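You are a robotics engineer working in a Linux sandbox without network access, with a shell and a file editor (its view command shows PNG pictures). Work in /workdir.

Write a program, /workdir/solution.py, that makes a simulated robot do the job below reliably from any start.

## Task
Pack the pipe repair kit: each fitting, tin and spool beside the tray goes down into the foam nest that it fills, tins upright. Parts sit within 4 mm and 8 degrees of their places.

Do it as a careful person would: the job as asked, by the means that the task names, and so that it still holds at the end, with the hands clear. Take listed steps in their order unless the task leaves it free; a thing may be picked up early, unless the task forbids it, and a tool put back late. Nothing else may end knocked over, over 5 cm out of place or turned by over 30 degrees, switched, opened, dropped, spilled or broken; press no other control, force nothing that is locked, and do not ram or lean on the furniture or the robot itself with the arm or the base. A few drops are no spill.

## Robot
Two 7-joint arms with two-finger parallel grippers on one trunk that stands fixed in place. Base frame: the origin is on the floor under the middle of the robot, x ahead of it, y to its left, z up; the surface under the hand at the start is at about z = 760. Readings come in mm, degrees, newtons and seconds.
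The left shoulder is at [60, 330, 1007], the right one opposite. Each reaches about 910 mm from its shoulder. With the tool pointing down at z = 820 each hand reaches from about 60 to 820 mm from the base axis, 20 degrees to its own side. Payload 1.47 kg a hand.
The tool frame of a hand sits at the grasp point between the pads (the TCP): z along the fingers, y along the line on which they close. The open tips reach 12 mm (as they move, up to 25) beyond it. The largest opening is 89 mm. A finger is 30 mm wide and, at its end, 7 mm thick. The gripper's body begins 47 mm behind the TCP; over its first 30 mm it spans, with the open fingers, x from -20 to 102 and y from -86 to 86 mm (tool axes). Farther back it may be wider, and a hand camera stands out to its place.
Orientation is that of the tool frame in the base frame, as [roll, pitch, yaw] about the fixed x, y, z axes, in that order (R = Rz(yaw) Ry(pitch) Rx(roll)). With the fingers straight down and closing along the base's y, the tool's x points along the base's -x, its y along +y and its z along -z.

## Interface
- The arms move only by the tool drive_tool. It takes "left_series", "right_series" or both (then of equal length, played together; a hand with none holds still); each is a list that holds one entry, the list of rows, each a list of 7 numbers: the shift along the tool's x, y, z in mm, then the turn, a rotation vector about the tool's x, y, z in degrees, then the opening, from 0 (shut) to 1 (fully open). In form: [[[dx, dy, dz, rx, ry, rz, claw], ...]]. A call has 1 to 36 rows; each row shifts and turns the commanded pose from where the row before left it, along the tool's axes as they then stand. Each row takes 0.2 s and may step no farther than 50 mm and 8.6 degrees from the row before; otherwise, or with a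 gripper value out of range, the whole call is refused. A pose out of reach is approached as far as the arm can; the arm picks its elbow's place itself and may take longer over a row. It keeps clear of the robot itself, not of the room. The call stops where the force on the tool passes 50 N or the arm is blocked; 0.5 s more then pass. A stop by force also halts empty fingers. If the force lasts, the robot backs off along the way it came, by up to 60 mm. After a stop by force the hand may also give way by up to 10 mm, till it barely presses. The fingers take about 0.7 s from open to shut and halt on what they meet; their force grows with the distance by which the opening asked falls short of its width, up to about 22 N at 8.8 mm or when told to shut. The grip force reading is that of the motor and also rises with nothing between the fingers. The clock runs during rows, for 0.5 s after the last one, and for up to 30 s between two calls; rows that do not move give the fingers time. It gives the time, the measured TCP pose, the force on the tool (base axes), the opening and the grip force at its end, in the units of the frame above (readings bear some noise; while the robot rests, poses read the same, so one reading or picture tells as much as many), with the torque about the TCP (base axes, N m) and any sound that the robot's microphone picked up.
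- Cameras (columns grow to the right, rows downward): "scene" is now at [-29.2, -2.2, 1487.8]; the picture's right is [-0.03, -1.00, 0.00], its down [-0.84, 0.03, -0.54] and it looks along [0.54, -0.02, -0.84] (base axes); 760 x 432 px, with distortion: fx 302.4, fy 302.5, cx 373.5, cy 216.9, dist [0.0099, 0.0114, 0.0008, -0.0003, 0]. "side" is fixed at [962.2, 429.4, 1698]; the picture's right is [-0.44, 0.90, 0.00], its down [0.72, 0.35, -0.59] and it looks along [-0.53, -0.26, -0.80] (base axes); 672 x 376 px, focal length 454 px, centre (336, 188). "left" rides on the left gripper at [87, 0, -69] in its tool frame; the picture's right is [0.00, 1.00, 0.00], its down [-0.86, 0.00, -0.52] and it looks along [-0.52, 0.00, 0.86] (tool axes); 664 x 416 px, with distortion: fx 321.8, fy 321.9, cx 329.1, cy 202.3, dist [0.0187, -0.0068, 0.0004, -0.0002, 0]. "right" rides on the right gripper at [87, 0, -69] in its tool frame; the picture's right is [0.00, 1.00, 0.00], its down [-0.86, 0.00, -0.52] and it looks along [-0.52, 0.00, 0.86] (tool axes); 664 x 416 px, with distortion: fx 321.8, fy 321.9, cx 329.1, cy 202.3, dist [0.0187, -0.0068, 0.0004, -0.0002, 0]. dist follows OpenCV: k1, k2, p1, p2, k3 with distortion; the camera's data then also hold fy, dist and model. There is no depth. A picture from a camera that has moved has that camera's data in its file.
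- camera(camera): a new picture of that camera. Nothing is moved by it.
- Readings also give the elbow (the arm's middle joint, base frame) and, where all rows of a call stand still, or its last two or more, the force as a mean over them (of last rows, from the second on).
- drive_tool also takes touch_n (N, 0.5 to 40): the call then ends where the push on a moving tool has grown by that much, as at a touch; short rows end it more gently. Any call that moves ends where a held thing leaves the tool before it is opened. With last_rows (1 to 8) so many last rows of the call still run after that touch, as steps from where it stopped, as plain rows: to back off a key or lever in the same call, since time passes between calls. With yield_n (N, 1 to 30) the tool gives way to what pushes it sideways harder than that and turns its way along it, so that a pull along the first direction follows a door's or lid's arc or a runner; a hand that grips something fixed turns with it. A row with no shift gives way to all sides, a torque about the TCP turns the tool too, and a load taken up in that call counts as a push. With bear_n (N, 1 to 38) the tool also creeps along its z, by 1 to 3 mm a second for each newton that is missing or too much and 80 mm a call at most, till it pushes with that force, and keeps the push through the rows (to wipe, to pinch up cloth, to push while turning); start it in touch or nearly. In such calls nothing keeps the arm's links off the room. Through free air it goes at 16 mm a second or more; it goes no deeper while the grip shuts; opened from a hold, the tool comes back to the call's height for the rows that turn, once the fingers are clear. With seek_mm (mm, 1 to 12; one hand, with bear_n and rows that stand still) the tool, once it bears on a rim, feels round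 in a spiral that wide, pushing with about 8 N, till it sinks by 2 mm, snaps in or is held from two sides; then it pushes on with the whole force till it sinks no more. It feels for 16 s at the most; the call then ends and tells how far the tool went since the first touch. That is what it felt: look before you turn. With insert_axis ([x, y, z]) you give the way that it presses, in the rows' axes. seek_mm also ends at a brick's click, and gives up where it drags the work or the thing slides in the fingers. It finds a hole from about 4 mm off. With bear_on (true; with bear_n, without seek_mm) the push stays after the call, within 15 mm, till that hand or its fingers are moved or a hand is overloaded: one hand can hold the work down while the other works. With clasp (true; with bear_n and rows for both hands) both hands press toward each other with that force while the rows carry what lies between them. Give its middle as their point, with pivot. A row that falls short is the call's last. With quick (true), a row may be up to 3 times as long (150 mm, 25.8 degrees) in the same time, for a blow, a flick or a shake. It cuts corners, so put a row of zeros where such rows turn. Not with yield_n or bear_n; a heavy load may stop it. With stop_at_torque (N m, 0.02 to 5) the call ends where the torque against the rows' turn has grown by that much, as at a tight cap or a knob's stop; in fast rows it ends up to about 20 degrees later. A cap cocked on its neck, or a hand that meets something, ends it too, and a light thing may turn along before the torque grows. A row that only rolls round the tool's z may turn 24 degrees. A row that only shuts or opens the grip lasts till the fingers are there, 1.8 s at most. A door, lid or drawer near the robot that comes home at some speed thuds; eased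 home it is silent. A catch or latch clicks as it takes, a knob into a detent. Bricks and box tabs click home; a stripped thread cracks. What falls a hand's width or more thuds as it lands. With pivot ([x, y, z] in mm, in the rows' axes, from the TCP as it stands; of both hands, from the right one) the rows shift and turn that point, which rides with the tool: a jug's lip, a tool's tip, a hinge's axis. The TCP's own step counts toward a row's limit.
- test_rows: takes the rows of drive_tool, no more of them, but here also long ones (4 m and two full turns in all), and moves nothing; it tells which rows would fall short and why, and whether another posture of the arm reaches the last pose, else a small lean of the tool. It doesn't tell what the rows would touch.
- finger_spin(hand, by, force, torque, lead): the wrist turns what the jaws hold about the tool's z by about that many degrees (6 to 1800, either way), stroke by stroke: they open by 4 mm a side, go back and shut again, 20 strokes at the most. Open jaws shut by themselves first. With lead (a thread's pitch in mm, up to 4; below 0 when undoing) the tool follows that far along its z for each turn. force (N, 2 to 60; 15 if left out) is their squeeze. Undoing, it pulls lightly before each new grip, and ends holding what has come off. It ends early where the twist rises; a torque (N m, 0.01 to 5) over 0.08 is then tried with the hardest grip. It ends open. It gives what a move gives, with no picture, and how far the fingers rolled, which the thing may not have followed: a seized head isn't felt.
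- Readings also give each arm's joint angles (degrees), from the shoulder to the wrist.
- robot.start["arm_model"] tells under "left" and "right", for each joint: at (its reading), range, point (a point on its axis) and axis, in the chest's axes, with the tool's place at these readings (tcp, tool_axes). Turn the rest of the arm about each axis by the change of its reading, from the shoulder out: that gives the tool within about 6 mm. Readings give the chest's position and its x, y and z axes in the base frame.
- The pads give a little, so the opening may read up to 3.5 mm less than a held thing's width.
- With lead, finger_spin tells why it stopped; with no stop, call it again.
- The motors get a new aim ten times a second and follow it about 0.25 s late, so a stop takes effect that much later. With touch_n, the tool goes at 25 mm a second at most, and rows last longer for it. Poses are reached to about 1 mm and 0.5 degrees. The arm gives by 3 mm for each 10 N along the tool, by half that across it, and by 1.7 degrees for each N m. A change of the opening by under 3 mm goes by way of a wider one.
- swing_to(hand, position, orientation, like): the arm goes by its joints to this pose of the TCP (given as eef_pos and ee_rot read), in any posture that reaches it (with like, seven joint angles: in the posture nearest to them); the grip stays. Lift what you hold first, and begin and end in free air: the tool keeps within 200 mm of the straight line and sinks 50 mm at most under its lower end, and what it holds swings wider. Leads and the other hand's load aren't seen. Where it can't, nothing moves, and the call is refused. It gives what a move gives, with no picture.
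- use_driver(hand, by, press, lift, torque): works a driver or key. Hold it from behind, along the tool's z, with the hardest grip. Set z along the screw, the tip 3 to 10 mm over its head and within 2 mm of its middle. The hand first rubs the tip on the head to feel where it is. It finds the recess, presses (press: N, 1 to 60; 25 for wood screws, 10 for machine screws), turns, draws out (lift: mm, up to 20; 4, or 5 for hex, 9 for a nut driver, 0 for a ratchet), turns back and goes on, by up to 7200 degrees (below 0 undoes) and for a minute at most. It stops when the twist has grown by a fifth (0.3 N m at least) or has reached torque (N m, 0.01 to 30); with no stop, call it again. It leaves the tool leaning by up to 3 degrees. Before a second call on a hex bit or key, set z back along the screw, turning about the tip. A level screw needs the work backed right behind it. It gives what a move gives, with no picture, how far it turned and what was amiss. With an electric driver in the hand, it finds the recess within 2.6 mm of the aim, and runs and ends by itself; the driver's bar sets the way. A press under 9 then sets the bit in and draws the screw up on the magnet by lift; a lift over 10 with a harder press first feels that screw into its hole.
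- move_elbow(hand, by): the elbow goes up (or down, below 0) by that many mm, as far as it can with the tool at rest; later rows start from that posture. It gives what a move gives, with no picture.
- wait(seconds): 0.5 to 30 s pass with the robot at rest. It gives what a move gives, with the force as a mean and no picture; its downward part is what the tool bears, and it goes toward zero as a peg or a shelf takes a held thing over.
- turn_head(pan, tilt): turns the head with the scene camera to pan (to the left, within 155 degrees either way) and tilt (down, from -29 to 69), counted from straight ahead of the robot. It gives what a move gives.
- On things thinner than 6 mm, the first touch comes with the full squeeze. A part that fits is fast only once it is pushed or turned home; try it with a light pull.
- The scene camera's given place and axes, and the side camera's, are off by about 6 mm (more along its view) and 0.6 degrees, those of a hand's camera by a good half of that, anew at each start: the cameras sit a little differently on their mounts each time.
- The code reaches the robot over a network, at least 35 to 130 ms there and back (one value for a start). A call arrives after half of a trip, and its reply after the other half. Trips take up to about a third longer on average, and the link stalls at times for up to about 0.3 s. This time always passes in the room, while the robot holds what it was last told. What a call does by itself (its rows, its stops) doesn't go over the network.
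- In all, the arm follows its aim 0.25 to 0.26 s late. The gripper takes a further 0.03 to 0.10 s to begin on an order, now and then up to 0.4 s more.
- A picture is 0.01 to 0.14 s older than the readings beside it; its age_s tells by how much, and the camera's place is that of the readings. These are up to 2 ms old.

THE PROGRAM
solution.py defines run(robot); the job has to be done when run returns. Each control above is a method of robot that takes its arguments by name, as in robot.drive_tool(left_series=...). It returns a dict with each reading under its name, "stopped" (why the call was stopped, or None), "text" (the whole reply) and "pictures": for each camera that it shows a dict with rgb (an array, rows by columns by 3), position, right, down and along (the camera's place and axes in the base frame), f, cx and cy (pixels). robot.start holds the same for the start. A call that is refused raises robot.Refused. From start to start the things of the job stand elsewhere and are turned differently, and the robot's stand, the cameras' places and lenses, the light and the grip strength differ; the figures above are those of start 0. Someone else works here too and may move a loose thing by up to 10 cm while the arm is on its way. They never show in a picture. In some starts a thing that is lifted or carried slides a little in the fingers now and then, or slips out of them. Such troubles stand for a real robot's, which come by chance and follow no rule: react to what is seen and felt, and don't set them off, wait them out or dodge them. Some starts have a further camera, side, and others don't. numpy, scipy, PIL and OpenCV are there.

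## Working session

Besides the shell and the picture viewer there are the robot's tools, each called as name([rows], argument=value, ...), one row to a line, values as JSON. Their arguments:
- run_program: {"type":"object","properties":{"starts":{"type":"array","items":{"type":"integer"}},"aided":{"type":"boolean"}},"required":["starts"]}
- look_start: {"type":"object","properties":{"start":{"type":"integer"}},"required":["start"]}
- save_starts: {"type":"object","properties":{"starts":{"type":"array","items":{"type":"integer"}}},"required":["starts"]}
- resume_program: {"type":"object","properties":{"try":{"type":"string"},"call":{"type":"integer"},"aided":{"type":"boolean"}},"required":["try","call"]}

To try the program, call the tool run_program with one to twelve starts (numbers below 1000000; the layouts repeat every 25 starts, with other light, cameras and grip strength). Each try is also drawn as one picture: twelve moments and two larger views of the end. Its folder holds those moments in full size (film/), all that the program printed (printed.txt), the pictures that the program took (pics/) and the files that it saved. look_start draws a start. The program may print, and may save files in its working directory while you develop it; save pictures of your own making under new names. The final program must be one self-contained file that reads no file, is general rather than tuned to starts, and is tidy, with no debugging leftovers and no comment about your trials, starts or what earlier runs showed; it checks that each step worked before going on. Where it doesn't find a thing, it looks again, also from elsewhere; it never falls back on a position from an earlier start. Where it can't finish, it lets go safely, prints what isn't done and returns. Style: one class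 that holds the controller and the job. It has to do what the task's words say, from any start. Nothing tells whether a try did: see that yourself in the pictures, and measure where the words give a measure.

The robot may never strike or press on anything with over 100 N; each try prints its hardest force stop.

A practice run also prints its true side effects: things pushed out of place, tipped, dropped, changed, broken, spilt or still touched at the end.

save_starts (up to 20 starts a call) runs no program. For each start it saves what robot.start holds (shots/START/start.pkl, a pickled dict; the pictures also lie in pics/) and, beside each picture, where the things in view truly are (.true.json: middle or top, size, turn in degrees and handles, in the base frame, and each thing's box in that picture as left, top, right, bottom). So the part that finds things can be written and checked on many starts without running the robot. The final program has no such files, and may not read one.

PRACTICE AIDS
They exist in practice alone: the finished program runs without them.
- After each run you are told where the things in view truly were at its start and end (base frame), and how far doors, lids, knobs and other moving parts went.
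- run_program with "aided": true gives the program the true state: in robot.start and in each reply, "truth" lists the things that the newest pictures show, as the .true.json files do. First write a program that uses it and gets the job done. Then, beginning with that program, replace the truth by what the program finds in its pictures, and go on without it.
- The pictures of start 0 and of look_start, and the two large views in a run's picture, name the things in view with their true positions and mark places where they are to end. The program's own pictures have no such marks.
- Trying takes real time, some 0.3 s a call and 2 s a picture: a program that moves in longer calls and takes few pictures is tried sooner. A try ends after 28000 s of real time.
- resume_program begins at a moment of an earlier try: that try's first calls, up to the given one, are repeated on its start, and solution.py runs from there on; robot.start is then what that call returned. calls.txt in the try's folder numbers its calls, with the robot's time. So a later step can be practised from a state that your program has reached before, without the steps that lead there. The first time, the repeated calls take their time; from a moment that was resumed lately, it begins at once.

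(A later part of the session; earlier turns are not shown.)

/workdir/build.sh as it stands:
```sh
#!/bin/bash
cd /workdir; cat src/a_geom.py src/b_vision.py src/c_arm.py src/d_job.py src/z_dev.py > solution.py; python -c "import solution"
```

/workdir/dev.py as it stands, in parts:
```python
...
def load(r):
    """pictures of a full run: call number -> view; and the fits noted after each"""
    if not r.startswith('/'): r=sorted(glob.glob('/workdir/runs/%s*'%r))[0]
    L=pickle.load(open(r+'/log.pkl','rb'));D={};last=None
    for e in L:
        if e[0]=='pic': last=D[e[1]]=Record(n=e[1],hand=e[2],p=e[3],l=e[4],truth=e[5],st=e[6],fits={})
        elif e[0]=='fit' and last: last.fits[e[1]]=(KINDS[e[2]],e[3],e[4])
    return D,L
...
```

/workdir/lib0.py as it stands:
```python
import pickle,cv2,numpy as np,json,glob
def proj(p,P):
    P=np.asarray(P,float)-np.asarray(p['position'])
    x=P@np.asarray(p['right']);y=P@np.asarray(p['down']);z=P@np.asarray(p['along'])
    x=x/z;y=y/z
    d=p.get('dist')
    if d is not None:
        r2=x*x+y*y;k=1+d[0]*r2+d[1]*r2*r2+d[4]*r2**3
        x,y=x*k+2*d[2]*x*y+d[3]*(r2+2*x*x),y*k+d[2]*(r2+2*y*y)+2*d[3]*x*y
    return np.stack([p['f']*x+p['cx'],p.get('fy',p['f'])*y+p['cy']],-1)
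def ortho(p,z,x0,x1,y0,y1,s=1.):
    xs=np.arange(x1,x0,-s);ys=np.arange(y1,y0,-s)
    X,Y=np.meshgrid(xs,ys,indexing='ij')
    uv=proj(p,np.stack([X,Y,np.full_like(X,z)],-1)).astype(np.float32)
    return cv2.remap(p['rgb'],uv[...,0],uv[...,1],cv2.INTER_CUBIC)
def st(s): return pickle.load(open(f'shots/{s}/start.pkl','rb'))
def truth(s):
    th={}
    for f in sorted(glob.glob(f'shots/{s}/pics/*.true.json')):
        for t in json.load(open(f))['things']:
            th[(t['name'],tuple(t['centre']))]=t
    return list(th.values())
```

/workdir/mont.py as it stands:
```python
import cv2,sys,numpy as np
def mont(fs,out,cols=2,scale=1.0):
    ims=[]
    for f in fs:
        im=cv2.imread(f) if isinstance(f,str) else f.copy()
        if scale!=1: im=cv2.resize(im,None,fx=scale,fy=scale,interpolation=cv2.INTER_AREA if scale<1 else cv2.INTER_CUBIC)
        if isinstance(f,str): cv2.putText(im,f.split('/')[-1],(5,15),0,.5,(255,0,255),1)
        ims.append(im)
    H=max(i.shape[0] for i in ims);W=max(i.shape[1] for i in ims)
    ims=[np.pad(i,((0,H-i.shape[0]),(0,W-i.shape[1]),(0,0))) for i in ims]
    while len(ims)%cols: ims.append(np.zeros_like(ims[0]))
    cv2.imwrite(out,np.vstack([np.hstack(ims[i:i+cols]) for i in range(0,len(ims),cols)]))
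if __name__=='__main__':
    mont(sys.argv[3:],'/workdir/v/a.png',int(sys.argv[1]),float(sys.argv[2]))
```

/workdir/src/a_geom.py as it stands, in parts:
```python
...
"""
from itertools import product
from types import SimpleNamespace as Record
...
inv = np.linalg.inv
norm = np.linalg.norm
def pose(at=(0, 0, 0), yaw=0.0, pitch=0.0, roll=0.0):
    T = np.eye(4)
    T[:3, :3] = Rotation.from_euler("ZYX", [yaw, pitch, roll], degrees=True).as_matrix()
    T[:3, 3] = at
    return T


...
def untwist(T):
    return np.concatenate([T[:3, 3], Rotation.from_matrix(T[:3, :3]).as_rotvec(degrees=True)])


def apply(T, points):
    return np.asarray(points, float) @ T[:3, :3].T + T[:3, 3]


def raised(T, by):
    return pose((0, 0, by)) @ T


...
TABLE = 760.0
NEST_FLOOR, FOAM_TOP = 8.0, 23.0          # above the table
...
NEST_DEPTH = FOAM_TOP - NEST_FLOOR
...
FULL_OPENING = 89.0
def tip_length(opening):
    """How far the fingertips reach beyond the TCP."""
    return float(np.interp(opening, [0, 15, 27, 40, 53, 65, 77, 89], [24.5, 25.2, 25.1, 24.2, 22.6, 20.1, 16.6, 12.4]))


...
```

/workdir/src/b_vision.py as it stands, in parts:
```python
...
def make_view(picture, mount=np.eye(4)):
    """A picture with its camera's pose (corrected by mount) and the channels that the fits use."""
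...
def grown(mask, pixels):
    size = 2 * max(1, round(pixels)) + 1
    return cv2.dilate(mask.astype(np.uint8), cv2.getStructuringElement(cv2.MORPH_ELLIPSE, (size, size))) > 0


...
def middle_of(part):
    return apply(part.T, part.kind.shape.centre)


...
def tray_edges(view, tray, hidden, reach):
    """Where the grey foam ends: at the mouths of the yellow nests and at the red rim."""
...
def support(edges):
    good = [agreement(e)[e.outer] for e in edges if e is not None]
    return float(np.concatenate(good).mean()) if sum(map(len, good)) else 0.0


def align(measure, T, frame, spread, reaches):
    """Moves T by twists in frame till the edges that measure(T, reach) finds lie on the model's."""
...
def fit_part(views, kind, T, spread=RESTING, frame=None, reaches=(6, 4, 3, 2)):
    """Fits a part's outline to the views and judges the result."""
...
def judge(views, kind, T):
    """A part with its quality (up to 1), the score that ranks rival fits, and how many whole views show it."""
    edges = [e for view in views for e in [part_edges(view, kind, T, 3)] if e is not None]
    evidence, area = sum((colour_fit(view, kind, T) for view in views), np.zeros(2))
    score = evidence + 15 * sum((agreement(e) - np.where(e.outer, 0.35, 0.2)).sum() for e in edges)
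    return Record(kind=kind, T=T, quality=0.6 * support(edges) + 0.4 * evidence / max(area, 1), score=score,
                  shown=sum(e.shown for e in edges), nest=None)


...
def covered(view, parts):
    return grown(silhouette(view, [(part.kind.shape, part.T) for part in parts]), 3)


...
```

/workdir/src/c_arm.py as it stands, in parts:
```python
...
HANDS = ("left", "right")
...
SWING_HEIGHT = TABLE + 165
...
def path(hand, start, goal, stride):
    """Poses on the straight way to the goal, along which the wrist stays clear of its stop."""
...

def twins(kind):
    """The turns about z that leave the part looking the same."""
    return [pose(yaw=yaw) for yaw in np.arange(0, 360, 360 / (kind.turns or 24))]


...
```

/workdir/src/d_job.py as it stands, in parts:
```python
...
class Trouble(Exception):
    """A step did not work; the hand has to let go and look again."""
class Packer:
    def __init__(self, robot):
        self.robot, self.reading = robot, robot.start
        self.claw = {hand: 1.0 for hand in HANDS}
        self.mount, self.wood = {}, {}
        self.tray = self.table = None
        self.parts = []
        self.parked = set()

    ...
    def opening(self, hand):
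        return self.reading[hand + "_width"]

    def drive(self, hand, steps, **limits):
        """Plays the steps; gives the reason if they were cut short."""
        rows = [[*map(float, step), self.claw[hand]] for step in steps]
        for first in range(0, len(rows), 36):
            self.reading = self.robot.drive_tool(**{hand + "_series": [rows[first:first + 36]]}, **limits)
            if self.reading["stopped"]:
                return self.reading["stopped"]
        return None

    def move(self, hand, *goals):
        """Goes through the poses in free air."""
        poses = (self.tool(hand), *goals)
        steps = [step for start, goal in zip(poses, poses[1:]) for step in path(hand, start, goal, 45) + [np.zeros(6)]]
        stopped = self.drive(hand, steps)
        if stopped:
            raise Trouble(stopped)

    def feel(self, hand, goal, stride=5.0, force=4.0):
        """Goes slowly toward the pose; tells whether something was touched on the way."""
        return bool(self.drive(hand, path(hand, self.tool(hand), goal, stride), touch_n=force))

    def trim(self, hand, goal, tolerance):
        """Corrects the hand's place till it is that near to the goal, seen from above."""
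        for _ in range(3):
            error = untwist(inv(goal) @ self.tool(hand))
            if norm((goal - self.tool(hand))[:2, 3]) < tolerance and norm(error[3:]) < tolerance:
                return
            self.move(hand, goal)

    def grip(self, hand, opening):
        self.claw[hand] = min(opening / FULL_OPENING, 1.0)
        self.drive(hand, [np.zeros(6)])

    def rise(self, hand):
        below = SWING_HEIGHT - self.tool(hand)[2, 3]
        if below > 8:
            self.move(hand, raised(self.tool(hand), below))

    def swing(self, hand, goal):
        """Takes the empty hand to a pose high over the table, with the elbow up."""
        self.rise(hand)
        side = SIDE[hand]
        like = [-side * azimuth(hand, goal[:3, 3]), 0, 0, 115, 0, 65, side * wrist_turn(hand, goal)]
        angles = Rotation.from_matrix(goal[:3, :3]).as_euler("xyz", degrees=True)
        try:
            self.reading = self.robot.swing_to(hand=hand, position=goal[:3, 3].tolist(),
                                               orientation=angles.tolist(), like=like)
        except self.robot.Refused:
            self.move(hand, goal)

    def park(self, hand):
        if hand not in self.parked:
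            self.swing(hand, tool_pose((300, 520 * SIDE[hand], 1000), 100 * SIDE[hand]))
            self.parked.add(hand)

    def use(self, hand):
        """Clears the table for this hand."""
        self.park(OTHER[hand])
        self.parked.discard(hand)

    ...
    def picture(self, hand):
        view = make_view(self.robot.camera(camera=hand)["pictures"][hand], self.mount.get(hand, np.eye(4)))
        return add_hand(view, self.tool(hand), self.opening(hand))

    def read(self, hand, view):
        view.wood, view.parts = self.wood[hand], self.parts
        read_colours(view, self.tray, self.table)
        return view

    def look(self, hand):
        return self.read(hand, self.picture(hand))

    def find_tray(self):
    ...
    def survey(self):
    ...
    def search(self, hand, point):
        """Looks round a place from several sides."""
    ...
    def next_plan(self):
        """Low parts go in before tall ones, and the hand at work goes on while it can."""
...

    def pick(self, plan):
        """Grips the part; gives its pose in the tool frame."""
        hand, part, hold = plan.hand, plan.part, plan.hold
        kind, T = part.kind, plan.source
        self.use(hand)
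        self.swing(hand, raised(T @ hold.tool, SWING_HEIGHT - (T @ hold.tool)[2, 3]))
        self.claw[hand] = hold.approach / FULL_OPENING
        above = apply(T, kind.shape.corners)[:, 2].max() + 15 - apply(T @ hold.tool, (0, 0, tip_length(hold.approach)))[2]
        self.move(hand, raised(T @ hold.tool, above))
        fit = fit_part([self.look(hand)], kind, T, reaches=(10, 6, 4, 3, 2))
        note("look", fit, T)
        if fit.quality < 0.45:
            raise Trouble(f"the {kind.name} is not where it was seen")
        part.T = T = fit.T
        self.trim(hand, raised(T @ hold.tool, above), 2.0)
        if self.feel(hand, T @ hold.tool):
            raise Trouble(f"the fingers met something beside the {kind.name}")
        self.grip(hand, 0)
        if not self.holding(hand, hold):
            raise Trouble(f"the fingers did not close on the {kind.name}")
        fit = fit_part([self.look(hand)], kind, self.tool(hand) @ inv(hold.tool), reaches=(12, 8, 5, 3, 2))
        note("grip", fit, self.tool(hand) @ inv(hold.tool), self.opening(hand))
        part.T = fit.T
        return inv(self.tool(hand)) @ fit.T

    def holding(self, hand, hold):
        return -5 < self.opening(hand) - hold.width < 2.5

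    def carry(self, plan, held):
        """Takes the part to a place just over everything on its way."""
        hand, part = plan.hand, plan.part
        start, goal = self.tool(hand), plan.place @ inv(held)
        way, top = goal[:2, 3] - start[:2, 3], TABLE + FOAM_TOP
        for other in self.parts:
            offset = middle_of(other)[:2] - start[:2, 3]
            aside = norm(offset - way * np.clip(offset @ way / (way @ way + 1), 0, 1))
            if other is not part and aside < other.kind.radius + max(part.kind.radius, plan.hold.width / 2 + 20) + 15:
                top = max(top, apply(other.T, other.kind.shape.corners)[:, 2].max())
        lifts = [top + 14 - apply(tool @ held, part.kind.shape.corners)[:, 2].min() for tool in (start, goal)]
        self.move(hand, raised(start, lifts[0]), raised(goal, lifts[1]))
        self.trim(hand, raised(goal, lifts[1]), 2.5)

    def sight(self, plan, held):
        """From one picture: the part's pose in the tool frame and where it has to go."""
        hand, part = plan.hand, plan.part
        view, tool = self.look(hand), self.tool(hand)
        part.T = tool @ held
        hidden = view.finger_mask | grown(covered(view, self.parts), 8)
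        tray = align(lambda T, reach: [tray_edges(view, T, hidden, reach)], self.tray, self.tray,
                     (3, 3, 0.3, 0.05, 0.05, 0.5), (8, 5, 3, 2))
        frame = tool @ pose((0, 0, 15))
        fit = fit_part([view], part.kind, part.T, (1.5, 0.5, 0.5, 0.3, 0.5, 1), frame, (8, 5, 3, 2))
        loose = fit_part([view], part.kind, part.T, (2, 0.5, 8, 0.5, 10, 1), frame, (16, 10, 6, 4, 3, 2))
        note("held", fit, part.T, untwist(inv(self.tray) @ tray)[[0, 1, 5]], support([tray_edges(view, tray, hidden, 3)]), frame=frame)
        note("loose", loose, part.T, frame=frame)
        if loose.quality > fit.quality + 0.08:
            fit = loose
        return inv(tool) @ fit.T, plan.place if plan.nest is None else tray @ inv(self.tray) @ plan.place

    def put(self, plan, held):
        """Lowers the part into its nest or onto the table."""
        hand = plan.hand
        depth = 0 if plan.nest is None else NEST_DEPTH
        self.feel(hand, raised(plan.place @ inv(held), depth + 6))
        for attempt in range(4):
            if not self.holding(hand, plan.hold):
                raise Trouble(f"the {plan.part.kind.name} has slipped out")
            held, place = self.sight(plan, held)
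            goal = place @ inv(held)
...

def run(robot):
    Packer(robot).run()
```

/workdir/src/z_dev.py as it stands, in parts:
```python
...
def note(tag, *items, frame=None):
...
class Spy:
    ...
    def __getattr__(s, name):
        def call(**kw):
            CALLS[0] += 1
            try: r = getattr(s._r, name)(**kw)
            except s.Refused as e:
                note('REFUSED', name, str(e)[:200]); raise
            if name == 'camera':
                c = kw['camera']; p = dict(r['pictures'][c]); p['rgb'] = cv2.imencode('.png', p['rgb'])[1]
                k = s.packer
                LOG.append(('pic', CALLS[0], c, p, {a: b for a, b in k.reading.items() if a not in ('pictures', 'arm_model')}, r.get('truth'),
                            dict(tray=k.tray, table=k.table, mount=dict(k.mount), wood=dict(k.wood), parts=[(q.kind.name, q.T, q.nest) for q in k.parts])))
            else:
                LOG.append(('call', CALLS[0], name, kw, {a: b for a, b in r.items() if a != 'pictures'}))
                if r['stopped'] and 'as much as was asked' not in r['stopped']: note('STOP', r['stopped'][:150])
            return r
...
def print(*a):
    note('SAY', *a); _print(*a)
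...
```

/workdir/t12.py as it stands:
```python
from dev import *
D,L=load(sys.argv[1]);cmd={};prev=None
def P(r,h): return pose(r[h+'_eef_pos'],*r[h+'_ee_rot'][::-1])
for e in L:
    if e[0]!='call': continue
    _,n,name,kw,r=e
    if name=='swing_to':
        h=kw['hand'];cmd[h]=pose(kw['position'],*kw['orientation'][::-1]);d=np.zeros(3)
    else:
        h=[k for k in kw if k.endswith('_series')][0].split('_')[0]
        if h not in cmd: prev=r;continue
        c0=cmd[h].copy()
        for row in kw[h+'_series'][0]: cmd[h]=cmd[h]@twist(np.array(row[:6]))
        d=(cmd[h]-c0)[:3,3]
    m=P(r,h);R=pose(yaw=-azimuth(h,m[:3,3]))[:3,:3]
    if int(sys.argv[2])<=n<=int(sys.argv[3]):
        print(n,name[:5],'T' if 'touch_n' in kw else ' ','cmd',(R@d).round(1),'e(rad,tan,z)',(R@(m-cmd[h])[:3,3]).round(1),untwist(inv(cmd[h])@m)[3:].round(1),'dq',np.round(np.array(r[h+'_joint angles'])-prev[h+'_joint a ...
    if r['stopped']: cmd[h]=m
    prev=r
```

```bash
cd /workdir && python - <<'E'
from dev import *
D,L=load('008')
for h in HANDS:
    X=[]
    for d in D.values():
        if d.hand==h:
            p=d.p;tool=pose(d.l[h+'_eef_pos'],*d.l[h+'_ee_rot'][::-1])
            G=np.eye(4);G[:3]=np.column_stack([p[k] for k in ('right','down','along','position')])
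            X.append(inv(tool)@G)
    X=np.array(X);print(h,X[:,:3,3].mean(0),X[:,:3,3].std(0),abs(X[:,:3,3]-X[:,:3,3].mean(0)).max(0), X[:,:3,2].std(0)*57.3,p['right'],p['position'])
E
python t12.py 008 30 75 | cut -c1-130
```

```text
left [ 86.67  -0.19 -69.55] [0.28 0.32 0.21] [0.68 0.73 0.51] [0.04 0.05 0.02] [1. 0. 0.] [ 469.1  525.3 1110. ]
right [ 86.72   0.12 -69.66] [0.22 0.19 0.17] [0.47 0.55 0.39] [0.03 0.05 0.02] [-1. -0.  0.] [ 470.  -406.  1110.2]
31 swing   cmd [0. 0. 0.] e(rad,tan,z) [ 0.  -0.9 -0.4] [0.1 0.1 0.1] dq [ 73.7   2.4 -19.2   9.   27.2 -17.3 -35.2] dt23.8 
32 drive   cmd [ -0.2   1.  -99.2] e(rad,tan,z) [-0.6 -0.5  1.4] [-0.   0.2  0.2] dq [ -0.8  10.5   1.1   6.8  -0.8 -17.2   0.9] d
34 drive   cmd [-0.2 -1.8 -1.9] e(rad,tan,z) [-1.  -0.4  1.7] [-0.   0.  -0.2] dq [-0.5  0.2  0.2  0.1  0.4 -0.2 -7.5] dt1.2 
35 drive T cmd [  0.4  -0.1 -29.5] e(rad,tan,z) [ 0.1  0.4 -1. ] [-0.1 -0.2 -0. ] dq [-0.1  5.1  0.1  0.7 -0.7 -5.7  1.1] dt2.9 
36 drive   cmd [0. 0. 0.] e(rad,tan,z) [ 0.1  0.3 -1. ] [-0.1 -0.2 -0. ] dq [0. 0. 0. 0. 0. 0. 0.] dt1.1 
38 drive   cmd [  28.8 -166.3   76.9] e(rad,tan,z) [ 1.9 -0.3  0.2] [-0.2  0.1  0.1] dq [-13.5 -11.7 -10.4  -2.3  -0.4  13.7  -8.8
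39 drive T cmd [ -1.5   0.8 -46.7] e(rad,tan,z) [-0.4 -0.4 -0.6] [0.1 0.1 0.1] dq [-0.3  5.4  0.3  3.5  1.4 -9.  -1.1] dt3.0 
41 drive   cmd [ 2.6  0.4 -1.5] e(rad,tan,z) [-1.  -0.5 -0.5] [-0.   0.2 -0.2] dq [ 0.1  0.8  0.1 -0.7 -0.5  0.3  0.6] dt1.3 
42 drive   cmd [ 0.7  0.1 -0.1] e(rad,tan,z) [-1.3 -0.4 -0.2] [-0.2  0.2 -0. ] dq [ 0.   0.   0.  -0.1  0.   0.   0.5] dt1.0 
43 drive T cmd [  0.3   0.  -21.2] e(rad,tan,z) [ 0.6  0.6 14.5] [0.  0.1 0.2] dq [-0.1  1.2  0.1  0.1  0.8 -1.6 -0.6] dt1.6 STOP
44 drive   cmd [0. 0. 6.] e(rad,tan,z) [-0.5 -1.  -1.1] [-0.  0.  0.] dq [-0.1 -0.8  0.   0.  -0.2  0.9  0. ] dt1.0 
46 drive   cmd [-1.6  0.   1.3] e(rad,tan,z) [-0.  -0.1 -0.4] [-0.2 -0.1 -0.2] dq [ 0.1 -0.4  0.1 -0.2 -0.5  0.8  0.2] dt1.2 
47 drive   cmd [-0.5 -0.9 -0.7] e(rad,tan,z) [-0.1  0.   0. ] [-0.3 -0.3 -0.2] dq [-0.1 -0.1 -0.1  0.2  0.  -0.1  0. ] dt0.9 
48 drive T cmd [  0.3  -0.1 -21.5] e(rad,tan,z) [-1.9 -0.3 14.3] [-0.4 -0.4 -0.3] dq [-0.2  0.8  0.1  0.6  0.2 -1.5 -0.1] dt1.6 ST
49 drive   cmd [0. 0. 0.] e(rad,tan,z) [ 2.8 -7.6 -7.5] [ 0.4  0.2 -2.1] dq [-1.4  1.4  0.4  0.1  0.3 -1.9 -3.6] dt11.2 
50 drive   cmd [0. 0. 0.] e(rad,tan,z) [ 2.3 -7.7 -7.6] [ 0.3  0.2 -2.1] dq [ 0.  -0.1  0.   0.1  0.   0.   0.1] dt1.8 
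51 drive   cmd [  0.7  -0.  116.9] e(rad,tan,z) [ 2.5 -8.8 -9.4] [ 0.4  0.2 -2.1] dq [ -1.  -13.4   1.   -7.5  -1.4  20.9   0.8] d
53 swing   cmd [0. 0. 0.] e(rad,tan,z) [-0.2 -0.   0.5] [ 0.1 -0.1 -0.1] dq [-93.1 -28.4  34.   17.9  21.5   8.5 -29.4] dt3.2 
54 drive   cmd [   0.2   -0.2 -110. ] e(rad,tan,z) [-3.1  0.1  0.4] [0.1 0.1 0.1] dq [ -0.6  16.1   7.6  10.3   1.9 -26.2   2.3] d
56 drive   cmd [2.9 0.9 0.1] e(rad,tan,z) [-2.1  0.4  0.3] [-0.2 -0.2 -0.2] dq [-1.3  1.2  1.  -1.2 -0.5  0.4  3.8] dt1.2 
57 drive T cmd [ -0.8  -0.3 -24.8] e(rad,tan,z) [ 0.6 -0.2  0.1] [-0.1 -0.3 -0.1] dq [-2.1  6.6  2.2  1.  -2.1 -7.7  2.1] dt2.0 
58 drive   cmd [0. 0. 0.] e(rad,tan,z) [ 0.6 -0.2  0.2] [-0.1 -0.3 -0.1] dq [ 0.1 -0.1  0.   0.   0.   0.   0. ] dt1.6 
60 drive   cmd [289.1 220.4  67.2] e(rad,tan,z) [ 1.1 -1.8 -1.8] [ 0.2  0.1 -0.1] dq [ 28.6  36.4  18.  -42.3 -45.   20.5  29.2] d
61 drive T cmd [ -1.2   1.1 -36.5] e(rad,tan,z) [ 0.2  0.8 -0.3] [-0.   0.  -0.1] dq [ 3.2  4.7 -3.4  1.  -5.4 -3.1  3.8] dt2.6 
63 drive   cmd [ 5.  -8.7 -2.9] e(rad,tan,z) [-0.4 -0.5  0. ] [ 0.2  0.  -0.1] dq [-0.6  1.3 -0.6 -1.1 -0.1  0.2 -1.9] dt1.3 
64 drive   cmd [ 0.6  1.3 -0.4] e(rad,tan,z) [ 0.1 -0.4  0.2] [-0.1  0.1 -0.1] dq [ 0.9  0.2 -0.4 -0.5 -0.3  0.7  0.5] dt0.9 
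65 drive T cmd [ -0.5  -0.1 -21.2] e(rad,tan,z) [0.1 0.2 8.4] [-0.1  0.1 -0.2] dq [ 1.1  1.2 -1.7  0.6 -1.4 -2.1  0.8] dt2.2 STOP
66 drive   cmd [0. 0. 0.] e(rad,tan,z) [ 0.7 -0.4 -0.2] [0.  0.  0.1] dq [ 0.1  0.2 -0.1 -0.2  0.   0.1  0. ] dt1.1 
67 drive   cmd [ -0.    0.  120.2] e(rad,tan,z) [-0.   0.6  1.1] [ 0. -0.  0.] dq [-11.6 -13.8  13.6  -5.7  16.3  14.3 -10.7] dt1.
69 swing   cmd [0. 0. 0.] e(rad,tan,z) [-0.1  0.2  0.2] [ 0.3 -0.1 -0.2] dq [  3.4 -55.  -39.7  39.6  35.    2.9 -32.3] dt2.3 
70 drive   cmd [ -0.1  -0.7 -99.8] e(rad,tan,z) [-2.8 -0.4  0.2] [ 0.  -0.2  0.2] dq [ -0.3  14.    6.4   9.4   2.1 -22.9   1.7] d
72 drive   cmd [ 3.9 -0.1 -0. ] e(rad,tan,z) [-2.1 -0.4  0.2] [0.  0.1 0. ] dq [-0.2  0.8  0.  -0.4 -0.3 -1.  -0.3] dt1.2 
73 drive T cmd [ -0.7   0.  -29.2] e(rad,tan,z) [-0.3  0.3  1. ] [ 0.1 -0.3 -0.1] dq [-1.6  7.4  1.9  0.9 -1.2 -7.5  1.1] dt2.1 
74 drive   cmd [0. 0. 0.] e(rad,tan,z) [-0.5  0.3  1. ] [ 0.1 -0.3 -0.1] dq [0. 0. 0. 0. 0. 0. 0.] dt1.0 
```

```bash
cd /workdir && cp -r src src_v1 && python - <<'E'
s=open('src/d_job.py').read()
def sub(a,b,new):
    global s
    i=s.index(a);j=s.index(b,i);s=s[:i]+new+s[j:]
s=s.replace('''        self.mount, self.wood = {}, {}''','''        self.aim = {hand: self.tool(hand) for hand in HANDS}
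        self.mount, self.wood = {}, {}''')
sub('    def drive(','    def grip(','''    def drive(self, hand, steps, **limits):
        """Plays the steps and keeps track of the commanded pose; gives the reason if they were cut short."""
        rows = [[*map(float, step), self.claw[hand]] for step in steps]
        for first in range(0, len(rows), 36):
            self.reading = self.robot.drive_tool(**{hand + "_series": [rows[first:first + 36]]}, **limits)
            if self.reading["stopped"]:
                break
        tool, stopped = self.tool(hand), self.reading["stopped"]
        aims = list(accumulate(map(twist, steps), np.matmul, initial=self.aim[hand]))
        aim = aims[-1]
        if stopped:
            aim = min(aims, key=lambda aim: norm(aim - tool))
            aim = raised(aim, (tool - aim)[2, 3])
        tracked = norm((aim - tool)[:3, 3]) < 6 and "bear_n" not in limits and "measured" not in (stopped or "")
        self.aim[hand] = aim if tracked else tool
        return stopped

    def steps(self, hand, goals, stride):
        poses = (self.aim[hand], *goals)
        return [step for start, goal in zip(poses, poses[1:]) for step in path(hand, start, goal, stride) + [np.zeros(6)]]

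    def move(self, hand, *goals):
        """Goes through the poses in free air."""
        stopped = self.drive(hand, self.steps(hand, goals, 45))
        if stopped:
            raise Trouble(stopped)

    def feel(self, hand, *goals, stride=5.0, force=4.0):
        """Goes slowly through the poses; tells whether something stopped the hand on the way."""
        return bool(self.drive(hand, self.steps(hand, goals, stride)[:-1], touch_n=force))

''')
s=s.replace('''        below = SWING_HEIGHT - self.tool(hand)[2, 3]
        if below > 8:
            self.move(hand, raised(self.tool(hand), below))''','''        below = SWING_HEIGHT - self.aim[hand][2, 3]
        if below > 8:
            self.move(hand, raised(self.aim[hand], below))''')
s=s.replace('''                                               orientation=angles.tolist(), like=like)
''','''                                               orientation=angles.tolist(), like=like)
            self.aim[hand] = self.tool(hand) if self.reading["stopped"] else goal
''')
s=s.replace('''        view = make_view(self.robot.camera(camera=hand)["pictures"][hand], self.mount.get(hand, np.eye(4)))
''','''        self.reading = {**self.reading, **self.robot.camera(camera=hand)}
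        view = make_view(self.reading["pictures"][hand], self.mount.get(hand, np.eye(4)))
''')
sub('    def pick(','    def holding(','''    def pick(self, plan):
        """Grips the part; gives its pose in the tool frame."""
        hand, part, hold = plan.hand, plan.part, plan.hold
        kind, T = part.kind, plan.source
        self.use(hand)
        self.swing(hand, raised(T @ hold.tool, SWING_HEIGHT - (T @ hold.tool)[2, 3]))
        fit = fit_part([self.look(hand)], kind, T, reaches=(8, 5, 3, 2))
        note("look", fit, T)
        if fit.quality < 0.45:
            raise Trouble(f"the {kind.name} is not where it was seen")
        part.T = T = fit.T
        self.claw[hand] = hold.approach / FULL_OPENING
        above = apply(T, kind.shape.corners)[:, 2].max() + 10 - apply(T @ hold.tool, (0, 0, tip_length(hold.approach)))[2]
        self.move(hand, raised(T @ hold.tool, above))
        if self.feel(hand, T @ hold.tool):
            raise Trouble(f"the fingers met something beside the {kind.name}")
        self.grip(hand, 0)
        if not self.holding(hand, hold):
            raise Trouble(f"the fingers did not close on the {kind.name}")
        view = self.look(hand)
        centred = view.tool @ inv(hold.tool)
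        centred = raised(centred, (T - centred)[2, 3])
        fit = fit_part([view], kind, centred, reaches=(10, 6, 4, 3, 2))
        note("grip", fit, centred, self.opening(hand))
        part.T = fit.T
        return inv(view.tool) @ fit.T

''')
sub('    def carry(','def run(robot)','''    def carry(self, plan, held):
        """Takes the part to a place just over everything on its way."""
        hand, part = plan.hand, plan.part
        start, goal = self.aim[hand], plan.place @ inv(held)
        way, top = goal[:2, 3] - start[:2, 3], TABLE + FOAM_TOP
        for other in self.parts:
            offset = middle_of(other)[:2] - start[:2, 3]
            aside = norm(offset - way * np.clip(offset @ way / (way @ way + 1), 0, 1))
            if other is not part and aside < other.kind.radius + max(part.kind.radius, plan.hold.width / 2 + 20) + 15:
                top = max(top, apply(other.T, other.kind.shape.corners)[:, 2].max())
        lifts = [top + 16 - apply(tool @ held, part.kind.shape.corners)[:, 2].min() for tool in (start, goal)]
        self.move(hand, raised(start, lifts[0]), raised(goal, lifts[1]))

    def tray_in(self, view):
        """The tray's pose as the view shows it, and how well it does."""
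        hidden = view.finger_mask | grown(covered(view, self.parts), 4)
        tray = align(lambda T, reach: [tray_edges(view, T, hidden, reach)], self.tray, self.tray,
                     (3, 3, 0.3, 0.05, 0.05, 0.5), (10, 6, 3, 2))
        return tray, support([tray_edges(view, tray, hidden, 3)])

    def sight(self, plan, held):
        """From one picture: the part's pose in the tool frame and where it has to go."""
        hand, part = plan.hand, plan.part
        view = self.look(hand)
        part.T = view.tool @ held
        frame = view.tool @ pose((0, 0, 15))
        fit = fit_part([view], part.kind, part.T, (0.7, 0.5, 0.5, 0.3, 0.5, 1), frame, (6, 4, 3, 2))
        loose = fit_part([view], part.kind, part.T, (1, 0.5, 8, 0.5, 10, 1), frame, (16, 10, 6, 4, 3, 2))
        note("held", fit, part.T, fit.support, frame=frame)
        note("loose", loose, part.T, loose.support, frame=frame)
        if loose.support > fit.support + 0.08:
            fit = loose
        part.T = fit.T
        tray, clear = self.tray_in(view)
        note("tray", untwist(inv(self.tray) @ tray)[[0, 1, 5]], clear)
        return inv(view.tool) @ fit.T, plan.place if plan.nest is None else tray @ inv(self.tray) @ plan.place

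    def lower(self, hand, goal, depth):
        """Brings the held part down, feeling round for its nest with a light push; tells whether it went home."""
        def height():
            return (self.tool(hand) - goal)[2, 3]

        self.feel(hand, raised(goal, depth + 4), raised(goal, -3), stride=3.0)
        note("down", (self.tool(hand) - goal)[:3, 3])
        for radius in (1.0, 2.0, 3.0):
            rim = height()
            if rim < 9:
                break
            self.drive(hand, loop(radius), bear_n=3, yield_n=3)
            note("loop", radius, (self.tool(hand) - goal)[:3, 3])
            if height() < rim - 2:
                self.feel(hand, raised(self.aim[hand], -3 - height()), stride=3.0, force=8)
                note("push", (self.tool(hand) - goal)[:3, 3])
        return height() < 9

    def put(self, plan, held):
        """Lowers the part into its nest or onto the table."""
        hand = plan.hand
        depth = 0 if plan.nest is None else NEST_DEPTH
        self.feel(hand, raised(plan.place @ inv(held), depth + 8))
        for _ in range(3):
            if not self.holding(hand, plan.hold):
                raise Trouble(f"the {plan.part.kind.name} has slipped out")
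            held, place = self.sight(plan, held)
            if self.lower(hand, place @ inv(held), depth):
                self.grip(hand, plan.hold.release)
                plan.part.T, plan.part.nest = place, plan.nest
                return
            self.move(hand, raised(self.aim[hand], 8))
        raise Trouble(f"the {plan.part.kind.name} does not go down")

    def verify(self, plan):
        hand, part = plan.hand, plan.part
        self.rise(hand)
        view = self.look(hand)
        fit = fit_part([view], part.kind, part.T, (1, 1, 2, 5, 5, 3))
        note("seated", fit, part.T, fit.support)
        tray, clear = self.tray_in(view)
        note("tray", untwist(inv(self.tray) @ tray)[[0, 1, 5]], clear)

    def run(self):
        if not self.find_tray():
            return
        self.survey()
        note("MAP", len(self.parts), [p.quality for p in self.parts])
        for _ in range(30):
            plan = self.next_plan()
            if plan is None:
                break
            note("PLAN", plan.hand, plan.part.kind.name, plan.nest, middle_of(plan.part), self.reading["clock"])
            try:
                held = self.pick(plan)
                self.carry(plan, held)
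                self.put(plan, held)
                self.verify(plan)
            except Trouble as trouble:
                print(trouble)
                where = self.tool(plan.hand)[:3, 3]
                self.grip(plan.hand, plan.hold.approach)
                self.parts.remove(plan.part)
                self.search(plan.hand, where)
        self.search(plan.hand if plan else next(h for h in HANDS if h not in self.parked), self.tray[:3, 3])
        for hand in HANDS:
            self.park(hand)


''')
open('src/d_job.py','w').write(s)
s=open('src/c_arm.py').read()
s=s.replace('def twins(','''def loop(radius):
    """Steps out to a small circle across the tool, round it and back to its middle."""
    angles = np.linspace(0, 2 * np.pi, round(6 + 4 * radius))
    points = np.pad(radius * np.column_stack([np.cos(angles), np.sin(angles)]), ((1, 1), (0, 4)))
    return list(np.diff(points, axis=0))


def twins(''')
open('src/c_arm.py','w').write(s)
s=open('src/a_geom.py').read()
s=s.replace('from itertools import product','from itertools import accumulate, product')
open('src/a_geom.py','w').write(s)
s=open('src/b_vision.py').read()
s=s.replace('''                  shown=sum(e.shown for e in edges), nest=None)''','''                  support=support(edges), shown=sum(e.shown for e in edges), nest=None)''')
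open('src/b_vision.py','w').write(s)
s=open('src/z_dev.py').read()
s=s.replace("{a: b for a, b in k.reading.items() if a not in ('pictures', 'arm_model')}","{a: b for a, b in {**k.reading, **r}.items() if a not in ('pictures', 'arm_model')}")
s=s.replace("r['stopped'][:150]","r['stopped'][:200]")
open('src/z_dev.py','w').write(s)
E
./build.sh
```

```text
(no output)
```

run_program(starts=[1,3], aided=true)

```text
start 1: the program ran to its end; ended at 492 s after 314 calls; force stops 0; side effects: none; picture: runs/010_start1/film.png
truly, at the start (base frame, mm): cement tin middle [667.0, -285.0, 796.0], turned 127.0 degrees; primer tin middle [571.0, 444.0, 792.0], turned -3.0 degrees; slip coupling middle [326.0, 429.0, 787.0], turned 168.0 degrees; slip coupling middle [660.0, -178.0, 787.0], turned 126.0 degrees; slip coupling middle [575.0, -283.0, 787.0], turned 70.0 degrees; thread tape spool middle [449.0, 416.0, 771.0], turned -132.0 degrees; thread tape spool middle [413.0, -341.0, 771.0], turned 79.0 degrees; slip cross middle [476.0, -242.0, 777.0], turned -86.0 degrees; slip tee middle [279.0, 257.0, 777.0], turned 81.0 degrees; slip tee middle [363.0, -218.0, 777.0], turned -174.0 degrees; red-handled valve middle [264.0, -308.0, 790.0], turned 25.0 degrees; slip elbow middle [665.0, 145.0, 777.0], turned 11.0 degrees; slip elbow middle [307.0, 363.0, 777.0], turned -3.0 degrees; brass hex plug middle [528.0, 350.0, 775.0], turned 166.0 degrees; brass hex plug middle [661.0, 320.0, 775.0], turned 148.0 degrees; pipe end cap middle [284.0, 135.0, 773.0], turned -37.0 degrees
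truly, at the end (base frame, mm): cement tin middle [561.0, 232.0, 804.0], turned -172.0 degrees; primer tin middle [562.0, 165.0, 800.0], turned -34.0 degrees; slip coupling middle [561.0, 107.0, 795.0], turned 118.0 degrees; slip coupling middle [562.0, -5.0, 795.0], turned 131.0 degrees; slip coupling middle [562.0, 51.0, 795.0], turned 81.0 degrees; thread tape spool middle [560.0, -85.0, 779.0], turned 170.0 degrees; thread tape spool middle [481.0, -86.0, 779.0], turned 110.0 degrees; slip cross middle [477.0, 223.0, 785.0], turned -90.0 degrees; slip tee middle [479.0, 123.0, 785.0], turned 90.0 degrees; slip tee middle [479.0, 23.0, 785.0], turned -90.0 degrees; red-handled valve middle [387.0, 213.0, 798.0], turned 90.0 degrees; slip elbow middle [385.0, 40.0, 785.0], turned 0.0 degrees; slip elbow middle [384.0, 120.0, 785.0], turned -90.0 degrees; brass hex plug middle [371.0, -27.0, 783.0], turned 90.0 degrees; brass hex plug middle [424.0, -30.0, 783.0], turned 89.0 degrees; pipe end cap middle [418.0, -77.0, 781.0], turned -68.0 degrees
the fingers did not close on the elbow

start 3: the program ran to its end; ended at 141 s after 92 calls; force stops 0; side effects: none; picture: runs/010_start3/film.png
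truly, at the start (base frame, mm): cement tin middle [461.0, -419.0, 796.0], turned -44.0 degrees; primer tin middle [579.0, 435.0, 792.0], turned -93.0 degrees; slip coupling middle [271.0, 416.0, 787.0], turned 151.0 degrees; slip coupling middle [396.0, -305.0, 787.0], turned -125.0 degrees; slip coupling middle [573.0, -191.0, 787.0], turned -47.0 degrees; thread tape spool middle [465.0, 459.0, 771.0], turned -59.0 degrees; thread tape spool middle [293.0, -381.0, 771.0], turned 51.0 degrees; slip cross middle [596.0, -292.0, 777.0], turned -154.0 degrees; slip tee middle [404.0, 363.0, 777.0], turned 177.0 degrees; slip tee middle [277.0, -147.0, 777.0], turned 98.0 degrees; red-handled valve middle [476.0, -243.0, 790.0], turned 124.0 degrees; slip elbow middle [587.0, 331.0, 777.0], turned -119.0 degrees; slip elbow middle [281.0, 343.0, 777.0], turned 5.0 degrees; brass hex plug middle [278.0, 271.0, 775.0], turned -61.0 degrees; brass hex plug middle [654.0, 448.0, 775.0], turned -111.0 degrees; pipe end cap middle [294.0, 118.0, 773.0], turned 36.0 degrees
truly, at the end (base frame, mm): cement tin middle [461.0, -419.0, 796.0], turned -44.0 degrees; primer tin middle [579.0, 435.0, 792.0], turned -93.0 degrees; slip coupling middle [271.0, 416.0, 787.0], turned 151.0 degrees; slip coupling middle [396.0, -305.0, 787.0], turned -125.0 degrees; slip coupling middle [573.0, -191.0, 787.0], turned -47.0 degrees; thread tape spool middle [465.0, 459.0, 771.0], turned -59.0 degrees; thread tape spool middle [482.0, -86.0, 779.0], turned 97.0 degrees; slip cross middle [596.0, -292.0, 777.0], turned -154.0 degrees; slip tee middle [404.0, 363.0, 777.0], turned 177.0 degrees; slip tee middle [277.0, -147.0, 777.0], turned 98.0 degrees; red-handled valve middle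 [476.0, -243.0, 790.0], turned 124.0 degrees; slip elbow middle [587.0, 331.0, 777.0], turned -119.0 degrees; slip elbow middle [281.0, 343.0, 777.0], turned 5.0 degrees; brass hex plug middle [276.0, 279.0, 775.0], turned -51.0 degrees; brass hex plug middle [654.0, 448.0, 775.0], turned -111.0 degrees; pipe end cap middle [418.0, -78.0, 781.0], turned 12.0 degrees
stopped in row 7 (right hand): the held thing left the tool; the commanded pose is now the measured one
Traceback (most recent call last):
  File "solution.py", line 1223, in run
    self.carry(plan, held)
    ~~~~~~~~~~^^^^^^^^^^^^
  File "solution.py", line 1142, in carry
    self.move(hand, raised(start, lifts[0]), raised(goal, lifts[1]))
    ~~~~~~~~~^^^^^^^^^^^^^^^^^^^^^^^^^^^^^^^^^^^^^^^^^^^^^^^^^^^^^^^
  File "solution.py", line 917, in move
    raise Trouble(stopped)
<run_path>.Trouble: stopped in row 7 (right hand): the held thing left the tool; the commanded pose is now the measured one

During handling of the above exception, another exception occurred:

Traceback (most recent call last):
  File "solution.py", line 1280, in run
    try: k.run()
         ~~~~~^^
  File "solution.py", line 1230, in run
    self.parts.remove(plan.part)
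    ~~~~~~~~~~~~~~~~~^^^^^^^^^^^
ValueError: The truth value of an array with more than one element is ambiguous. Use a.any() or a.all()
```

```bash
cd /workdir; cat runs/010_start1/notes.txt | cut -c1-110 | grep -v ' look \| tray ' | sed 's/-0\.0/0/g; s/0\.0 /0 /g'; tail -5 runs/010_start3/notes.txt
```

```text
 30 MAP 18 [0.9 0.8 0.8 0.7 0.8 0.7 0.9 0.9 0.8 0.8 0.8 0.8 0.7 0.8 0.8 0.8 0.8 0.7]
 30 PLAN right spool 4 [413.2 -341.3 771.3] 39.70
 36 grip q0.86 s1.00 [-0.1 0 0 0 0 -0.4] 58.00
 39 held q0.77 s0.99 [-0.3 0.3 -0.1 0 0.3 0.0] 0.93
 39 loose q0.75 s0.99 [-0.2 0.3 -0.4 -0.1 0.9 0] 0.90
 40 down [0.7 0.5 5.5]
 43 seated q0.88 s0.82 [0 -0.5 -0.5 -0.5 -0.1 -0.1] 0.99
 43 PLAN right cap 1 [281.8 -49.9 773.1] 71.30
 49 grip q0.59 s0.92 [0.9 -0.6 0 0 0 -4.1] 27.00
 52 held q0.46 s0.93 [0.1 0 0 0 -0.1 0.0] 0.68
 52 loose q0.47 s0.93 [-0.3 -0.1 0.3 0 -1.9 0] 0.68
 53 down [-0.2 -0.3 4.1]
 56 seated q0.91 s0.79 [-0.5 0 1.8 1.0 1.9 -0.1] 0.96
 56 PLAN right cap 0 [284.4 135.6 773.1] 86.90
 62 grip q0.61 s0.93 [0.6 -0.1 0 0 0 2.0] 27.20
 65 held q0.28 s0.93 [0.3 0 0.1 0 -0.1 0.0] 0.58
 65 loose q0.29 s0.93 [0 0 0.4 0 -1.9 0.0] 0.58
 66 down [-0.4 0.3 2.8]
 69 seated q0.87 s0.79 [-0.8 0.4 2.4 0.2 1.2 0] 0.94
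 69 PLAN right tee 9 [279.3 257.8 776.7] 105.70
 75 grip q0.80 s1.00 [0.2 -0.8 0 0 0 -0.2] 54.90
 78 held q0.61 s1.00 [0 -0.1 -0.3 0 0.2 -0.1] 0.79
 78 loose q0.60 s1.00 [0.2 -0.1 -0.5 -0.1 0.4 -0.1] 0.79
 79 down [0.1 0.5 3.9]
 82 seated q0.97 s0.75 [-1.1 0.5 -1.4 -0.3 -0.6 -0.1] 0.98
 82 PLAN right cap 2 [342.2 -330.4 773.1] 124.80
 88 grip q0.65 s0.93 [0.7 0 0 0 0 3.9] 27.20
 91 held q0.45 s0.91 [0.1 0.3 0 0 0 0.0] 0.28
 91 loose q0.67 s0.89 [-0.2 0.6 -2.7 -0.1 -13.5 -0.1] 0.50
 92 down [0.3 -0.1 11.3]
 93 loop 1.00 [0.4 -0.4 11.1]
 94 loop 2.00 [0.3 -1.7 10.4]
 95 loop 3.00 [0.1 -2.4 9.2]
 97 held q0.69 s0.89 [-0.1 0.1 -0.1 0 0 0] 0.55
 97 loose q0.75 s0.87 [0.1 0.5 0.1 0 4.0 0.0] 0.64
 98 down [-0.1 -1.5 10.2]
 99 loop 1.00 [0.2 -1.0 7.9]
100 push [-0.2 -1.4 8.0]
103 seated q0.99 s0.79 [-0.5 0.4 -0.1 -2.4 -0.6 -0.1] 0.99
103 PLAN right tee 10 [363.1 -218.8 776.7] 162.40
109 grip q0.86 s0.93 [-0.8 -0.5 0 0 0 0.1] 54.70
112 held q0.68 s1.00 [-0.2 -0.7 -0.6 0 0.2 0.1] 0.80
112 loose q0.66 s1.00 [0.1 -0.6 -1.1 -0.1 0.3 0] 0.77
113 down [0.2 0.1 3.9]
116 seated q0.97 s0.75 [1.3 0.3 -0.8 -0.4 -0.8 0] 0.98
116 PLAN right cross 11 [476.0 -242.3 776.7] 182.70
122 grip q0.82 s0.94 [-0.3 -1.0 0 0 0 0] 76.10
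125 held q0.66 s0.95 [1.0 0.6 -0.4 0 0 0.1] 0.82
125 loose q0.66 s0.95 [1.2 0.6 -0.5 0 0.2 0.1] 0.82
126 down [-0.1 0.4 3.6]
129 seated q0.97 s0.74 [-0.6 -0.2 -1.1 0.1 0.1 0.1] 0.99
129 PLAN left spool 3 [449.5 416.6 771.3] 202.20
136 grip q0.88 s0.98 [0.4 -0.5 0 0 0 0.5] 57.50
139 held q0.58 s0.98 [-0.1 -0.1 0.1 0 0.4 0] 0.85
139 loose q0.59 s0.98 [0 -0.2 -0.1 -0.1 1.1 0] 0.85
140 down [0.1 0 5.3]
143 seated q0.89 s0.81 [0 0.4 -0.8 0.2 -0.4 -0.1] 1.00
143 PLAN left plug 5 [663.3 320.3 775.5] 225.20
149 grip q0.92 s0.76 [-0.2 -1.1 0 0 0 1.0] 25.20
152 held q0.55 s0.75 [-0.4 0.1 -0.4 0 0 0] 0.59
152 loose q0.55 s0.74 [0.5 0 -1.2 0 -0.9 0.1] 0.59
153 down [0.2 -0.1 14.5]
154 loop 1.00 [0.3 -0.2 8.4]
155 push [0.2 -0.1 -0.3]
158 seated q0.65 s0.63 [0.7 0.4 -1.4 0.2 1.2 -0.1] 0.95
158 PLAN left elbow 8 [665.5 145.2 776.7] 247.60
164 grip q0.74 s1.00 [-1.2 -0.7 0 0 0 -0.2] 55.00
167 held q0.40 s1.00 [0.2 -0.3 -0.2 0 0.3 -0.4] 0.72
167 loose q0.40 s1.00 [0.4 -0.4 -0.4 0.1 0.5 -0.3] 0.73
168 down [0.3 -0.3 2.9]
171 seated q0.91 s0.75 [0.5 1.1 -1.0 -0.5 -0.6 0.3] 0.95
171 PLAN left plug 6 [529.0 349.6 775.5] 267.80
177 grip q0.85 s0.74 [-0.2 -0.5 0 0 0 0.6] 24.70
180 held q0.73 s0.74 [-0.1 0 -0.2 0 0 0.0] 0.79
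180 loose q0.72 s0.74 [0.5 0 -0.7 0 -0.9 0] 0.77
181 down [0.5 0 14.5]
182 loop 1.00 [0.2 0.1 9.0]
183 push [0.3 0.1 -0.5]
186 seated q0.50 s0.80 [0.4 0.2 -0.2 -0.4 1.1 -0.4] 0.66
186 PLAN left elbow 7 [307.2 363.8 776.7] 289.90
191 SAY the fingers did not close on the elbow
200 PLAN left elbow 7 [283.1 280.6 776.7] 310.50
206 grip q0.79 s0.99 [-0.7 -0.1 0 0 0 -0.3] 54.80
209 held q0.44 s0.89 [0.1 0.2 -0.4 0 -0.1 0] 0.73
209 loose q0.44 s0.89 [0.4 0.2 -0.9 0.1 -0.1 0.0] 0.73
210 down [-0.1 0.4 4.8]
213 seated q0.96 s0.86 [0.2 1.2 -0.2 -0.6 0.8 -0.2] 0.97
213 PLAN left coupling 13 [326.8 429.6 787.0] 330.20
219 grip q0.65 s0.87 [-0.6 0.2 0 0 0 9.3] 33.00
222 held q0.74 s0.85 [0.1 0.3 0.1 -0.1 -0.1 0.0] 0.79
222 loose q0.73 s0.85 [0.5 0.3 -0.1 -0.2 -1.0 0.0] 0.78
223 down [-0.1 -0.3 -0.3]
226 seated q0.83 s0.80 [-0.4 -0.6 -0.1 -0.2 -0.6 -0.2] 0.99
226 PLAN left primer tin 16 [571.8 444.0 792.5] 349.50
232 grip q0.68 s0.97 [-0.2 1.4 0 0 0 1.0] 41.30
235 held q0.45 s0.97 [0.7 0 0.1 0 0.1 0] 0.49
235 loose q0.61 s0.92 [0.4 0.4 4.4 0.1 -0.1 0] 0.71
236 down [0.7 -0.5 -0.1]
239 seated q0.70 s0.85 [0.6 -1.0 0.1 -0.1 -0.3 0.0] 0.78
239 PLAN left valve 12 [263.7 -308.8 790.1] 369.90
245 grip q0.68 s0.85 [-0.4 0.7 0 0 0 0.1] 41.60
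248 held q0.35 s0.90 [-0.1 -0.4 -0.2 -0.1 0.1 0.1] 0.55
248 loose q0.36 s0.90 [0.2 -0.5 -0.5 -0.1 5.1 0.2] 0.58
249 down [0.2 0 0.5]
252 seated q0.68 s0.95 [0 -0.2 -0.2 0.5 -0.2 -0.1] 0.80
252 PLAN right coupling 15 [661.0 -178.5 787.0] 391.40
259 grip q0.54 s0.84 [-0.3 -0.2 0 0 0 3.8] 32.40
262 held q0.44 s0.84 [0.1 0.2 0.2 0.1 -0.2 0] 0.66
262 loose q0.43 s0.85 [0.1 0.2 0.2 0.1 -0.4 0] 0.65
263 down [0.5 0 -0.6]
266 seated q0.76 s0.79 [0.6 0.1 -0.4 0.1 0.6 0] 0.97
266 PLAN right coupling 14 [575.5 -283.0 787.0] 415.00
272 grip q0.53 s0.86 [-0.6 0.5 0 0 0 7.8] 32.70
275 held q0.39 s0.77 [0.1 -0.2 -0.1 0 0 0.0] 0.62
275 loose q0.40 s0.75 [0.5 -0.2 -0.4 0.1 -0.7 0.0] 0.64
276 down [0.3 0.9 -0.4]
279 seated q0.71 s0.80 [0.5 0.3 0 0.3 0.3 0.1] 0.94
279 PLAN right cement tin None [667.5 -285.3 796.7] 434.90
285 grip q0.67 s0.98 [-0.2 -1.6 0 0 0 -1.0] 50.90
288 held q0.41 s0.99 [-0.1 -0.5 -0.1 0 0 0] 0.61
288 loose q0.44 s0.98 [-1.7 0.1 0 -0.1 -2.0 0.0] 0.67
289 down [0.9 0 0.1]
292 seated q0.67 s1.00 [0.4 0.6 -0.2 1.1 0.3 -0.2] 0.64
292 PLAN left cement tin 17 [450 -200 796.7] 452.40
299 grip q0.66 s0.94 [0.1 -0.4 0 0 0 -4.6] 50.80
302 held q0.43 s0.94 [0 0.1 0.1 0 0 0] 0.53
302 loose q0.46 s0.93 [-1.3 0.2 -0.8 0 -2.7 0.1] 0.57
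303 down [0.7 -0.3 -0.4]
306 seated q0.83 s0.86 [0.7 0.2 0.3 -0.4 0.4 -0.2] 0.92
 84 PLAN right plug 6 [277.1 271.9 775.5] 130.70
 86 look q0.94 s1.00 [0.9 -1.2 -0.0 -0.0 0.0 0.4]
 90 grip q0.95 s0.76 [-0.4 -0.5 -0.0 -0.0 -0.0 -0.1] 25.20
 91 STOP stopped in row 7 (right hand): the held thing left the tool; the commanded pose is now the measured one
 91 SAY stopped in row 7 (right hand): the held thing left the tool; the commanded pose is now the measured one
```

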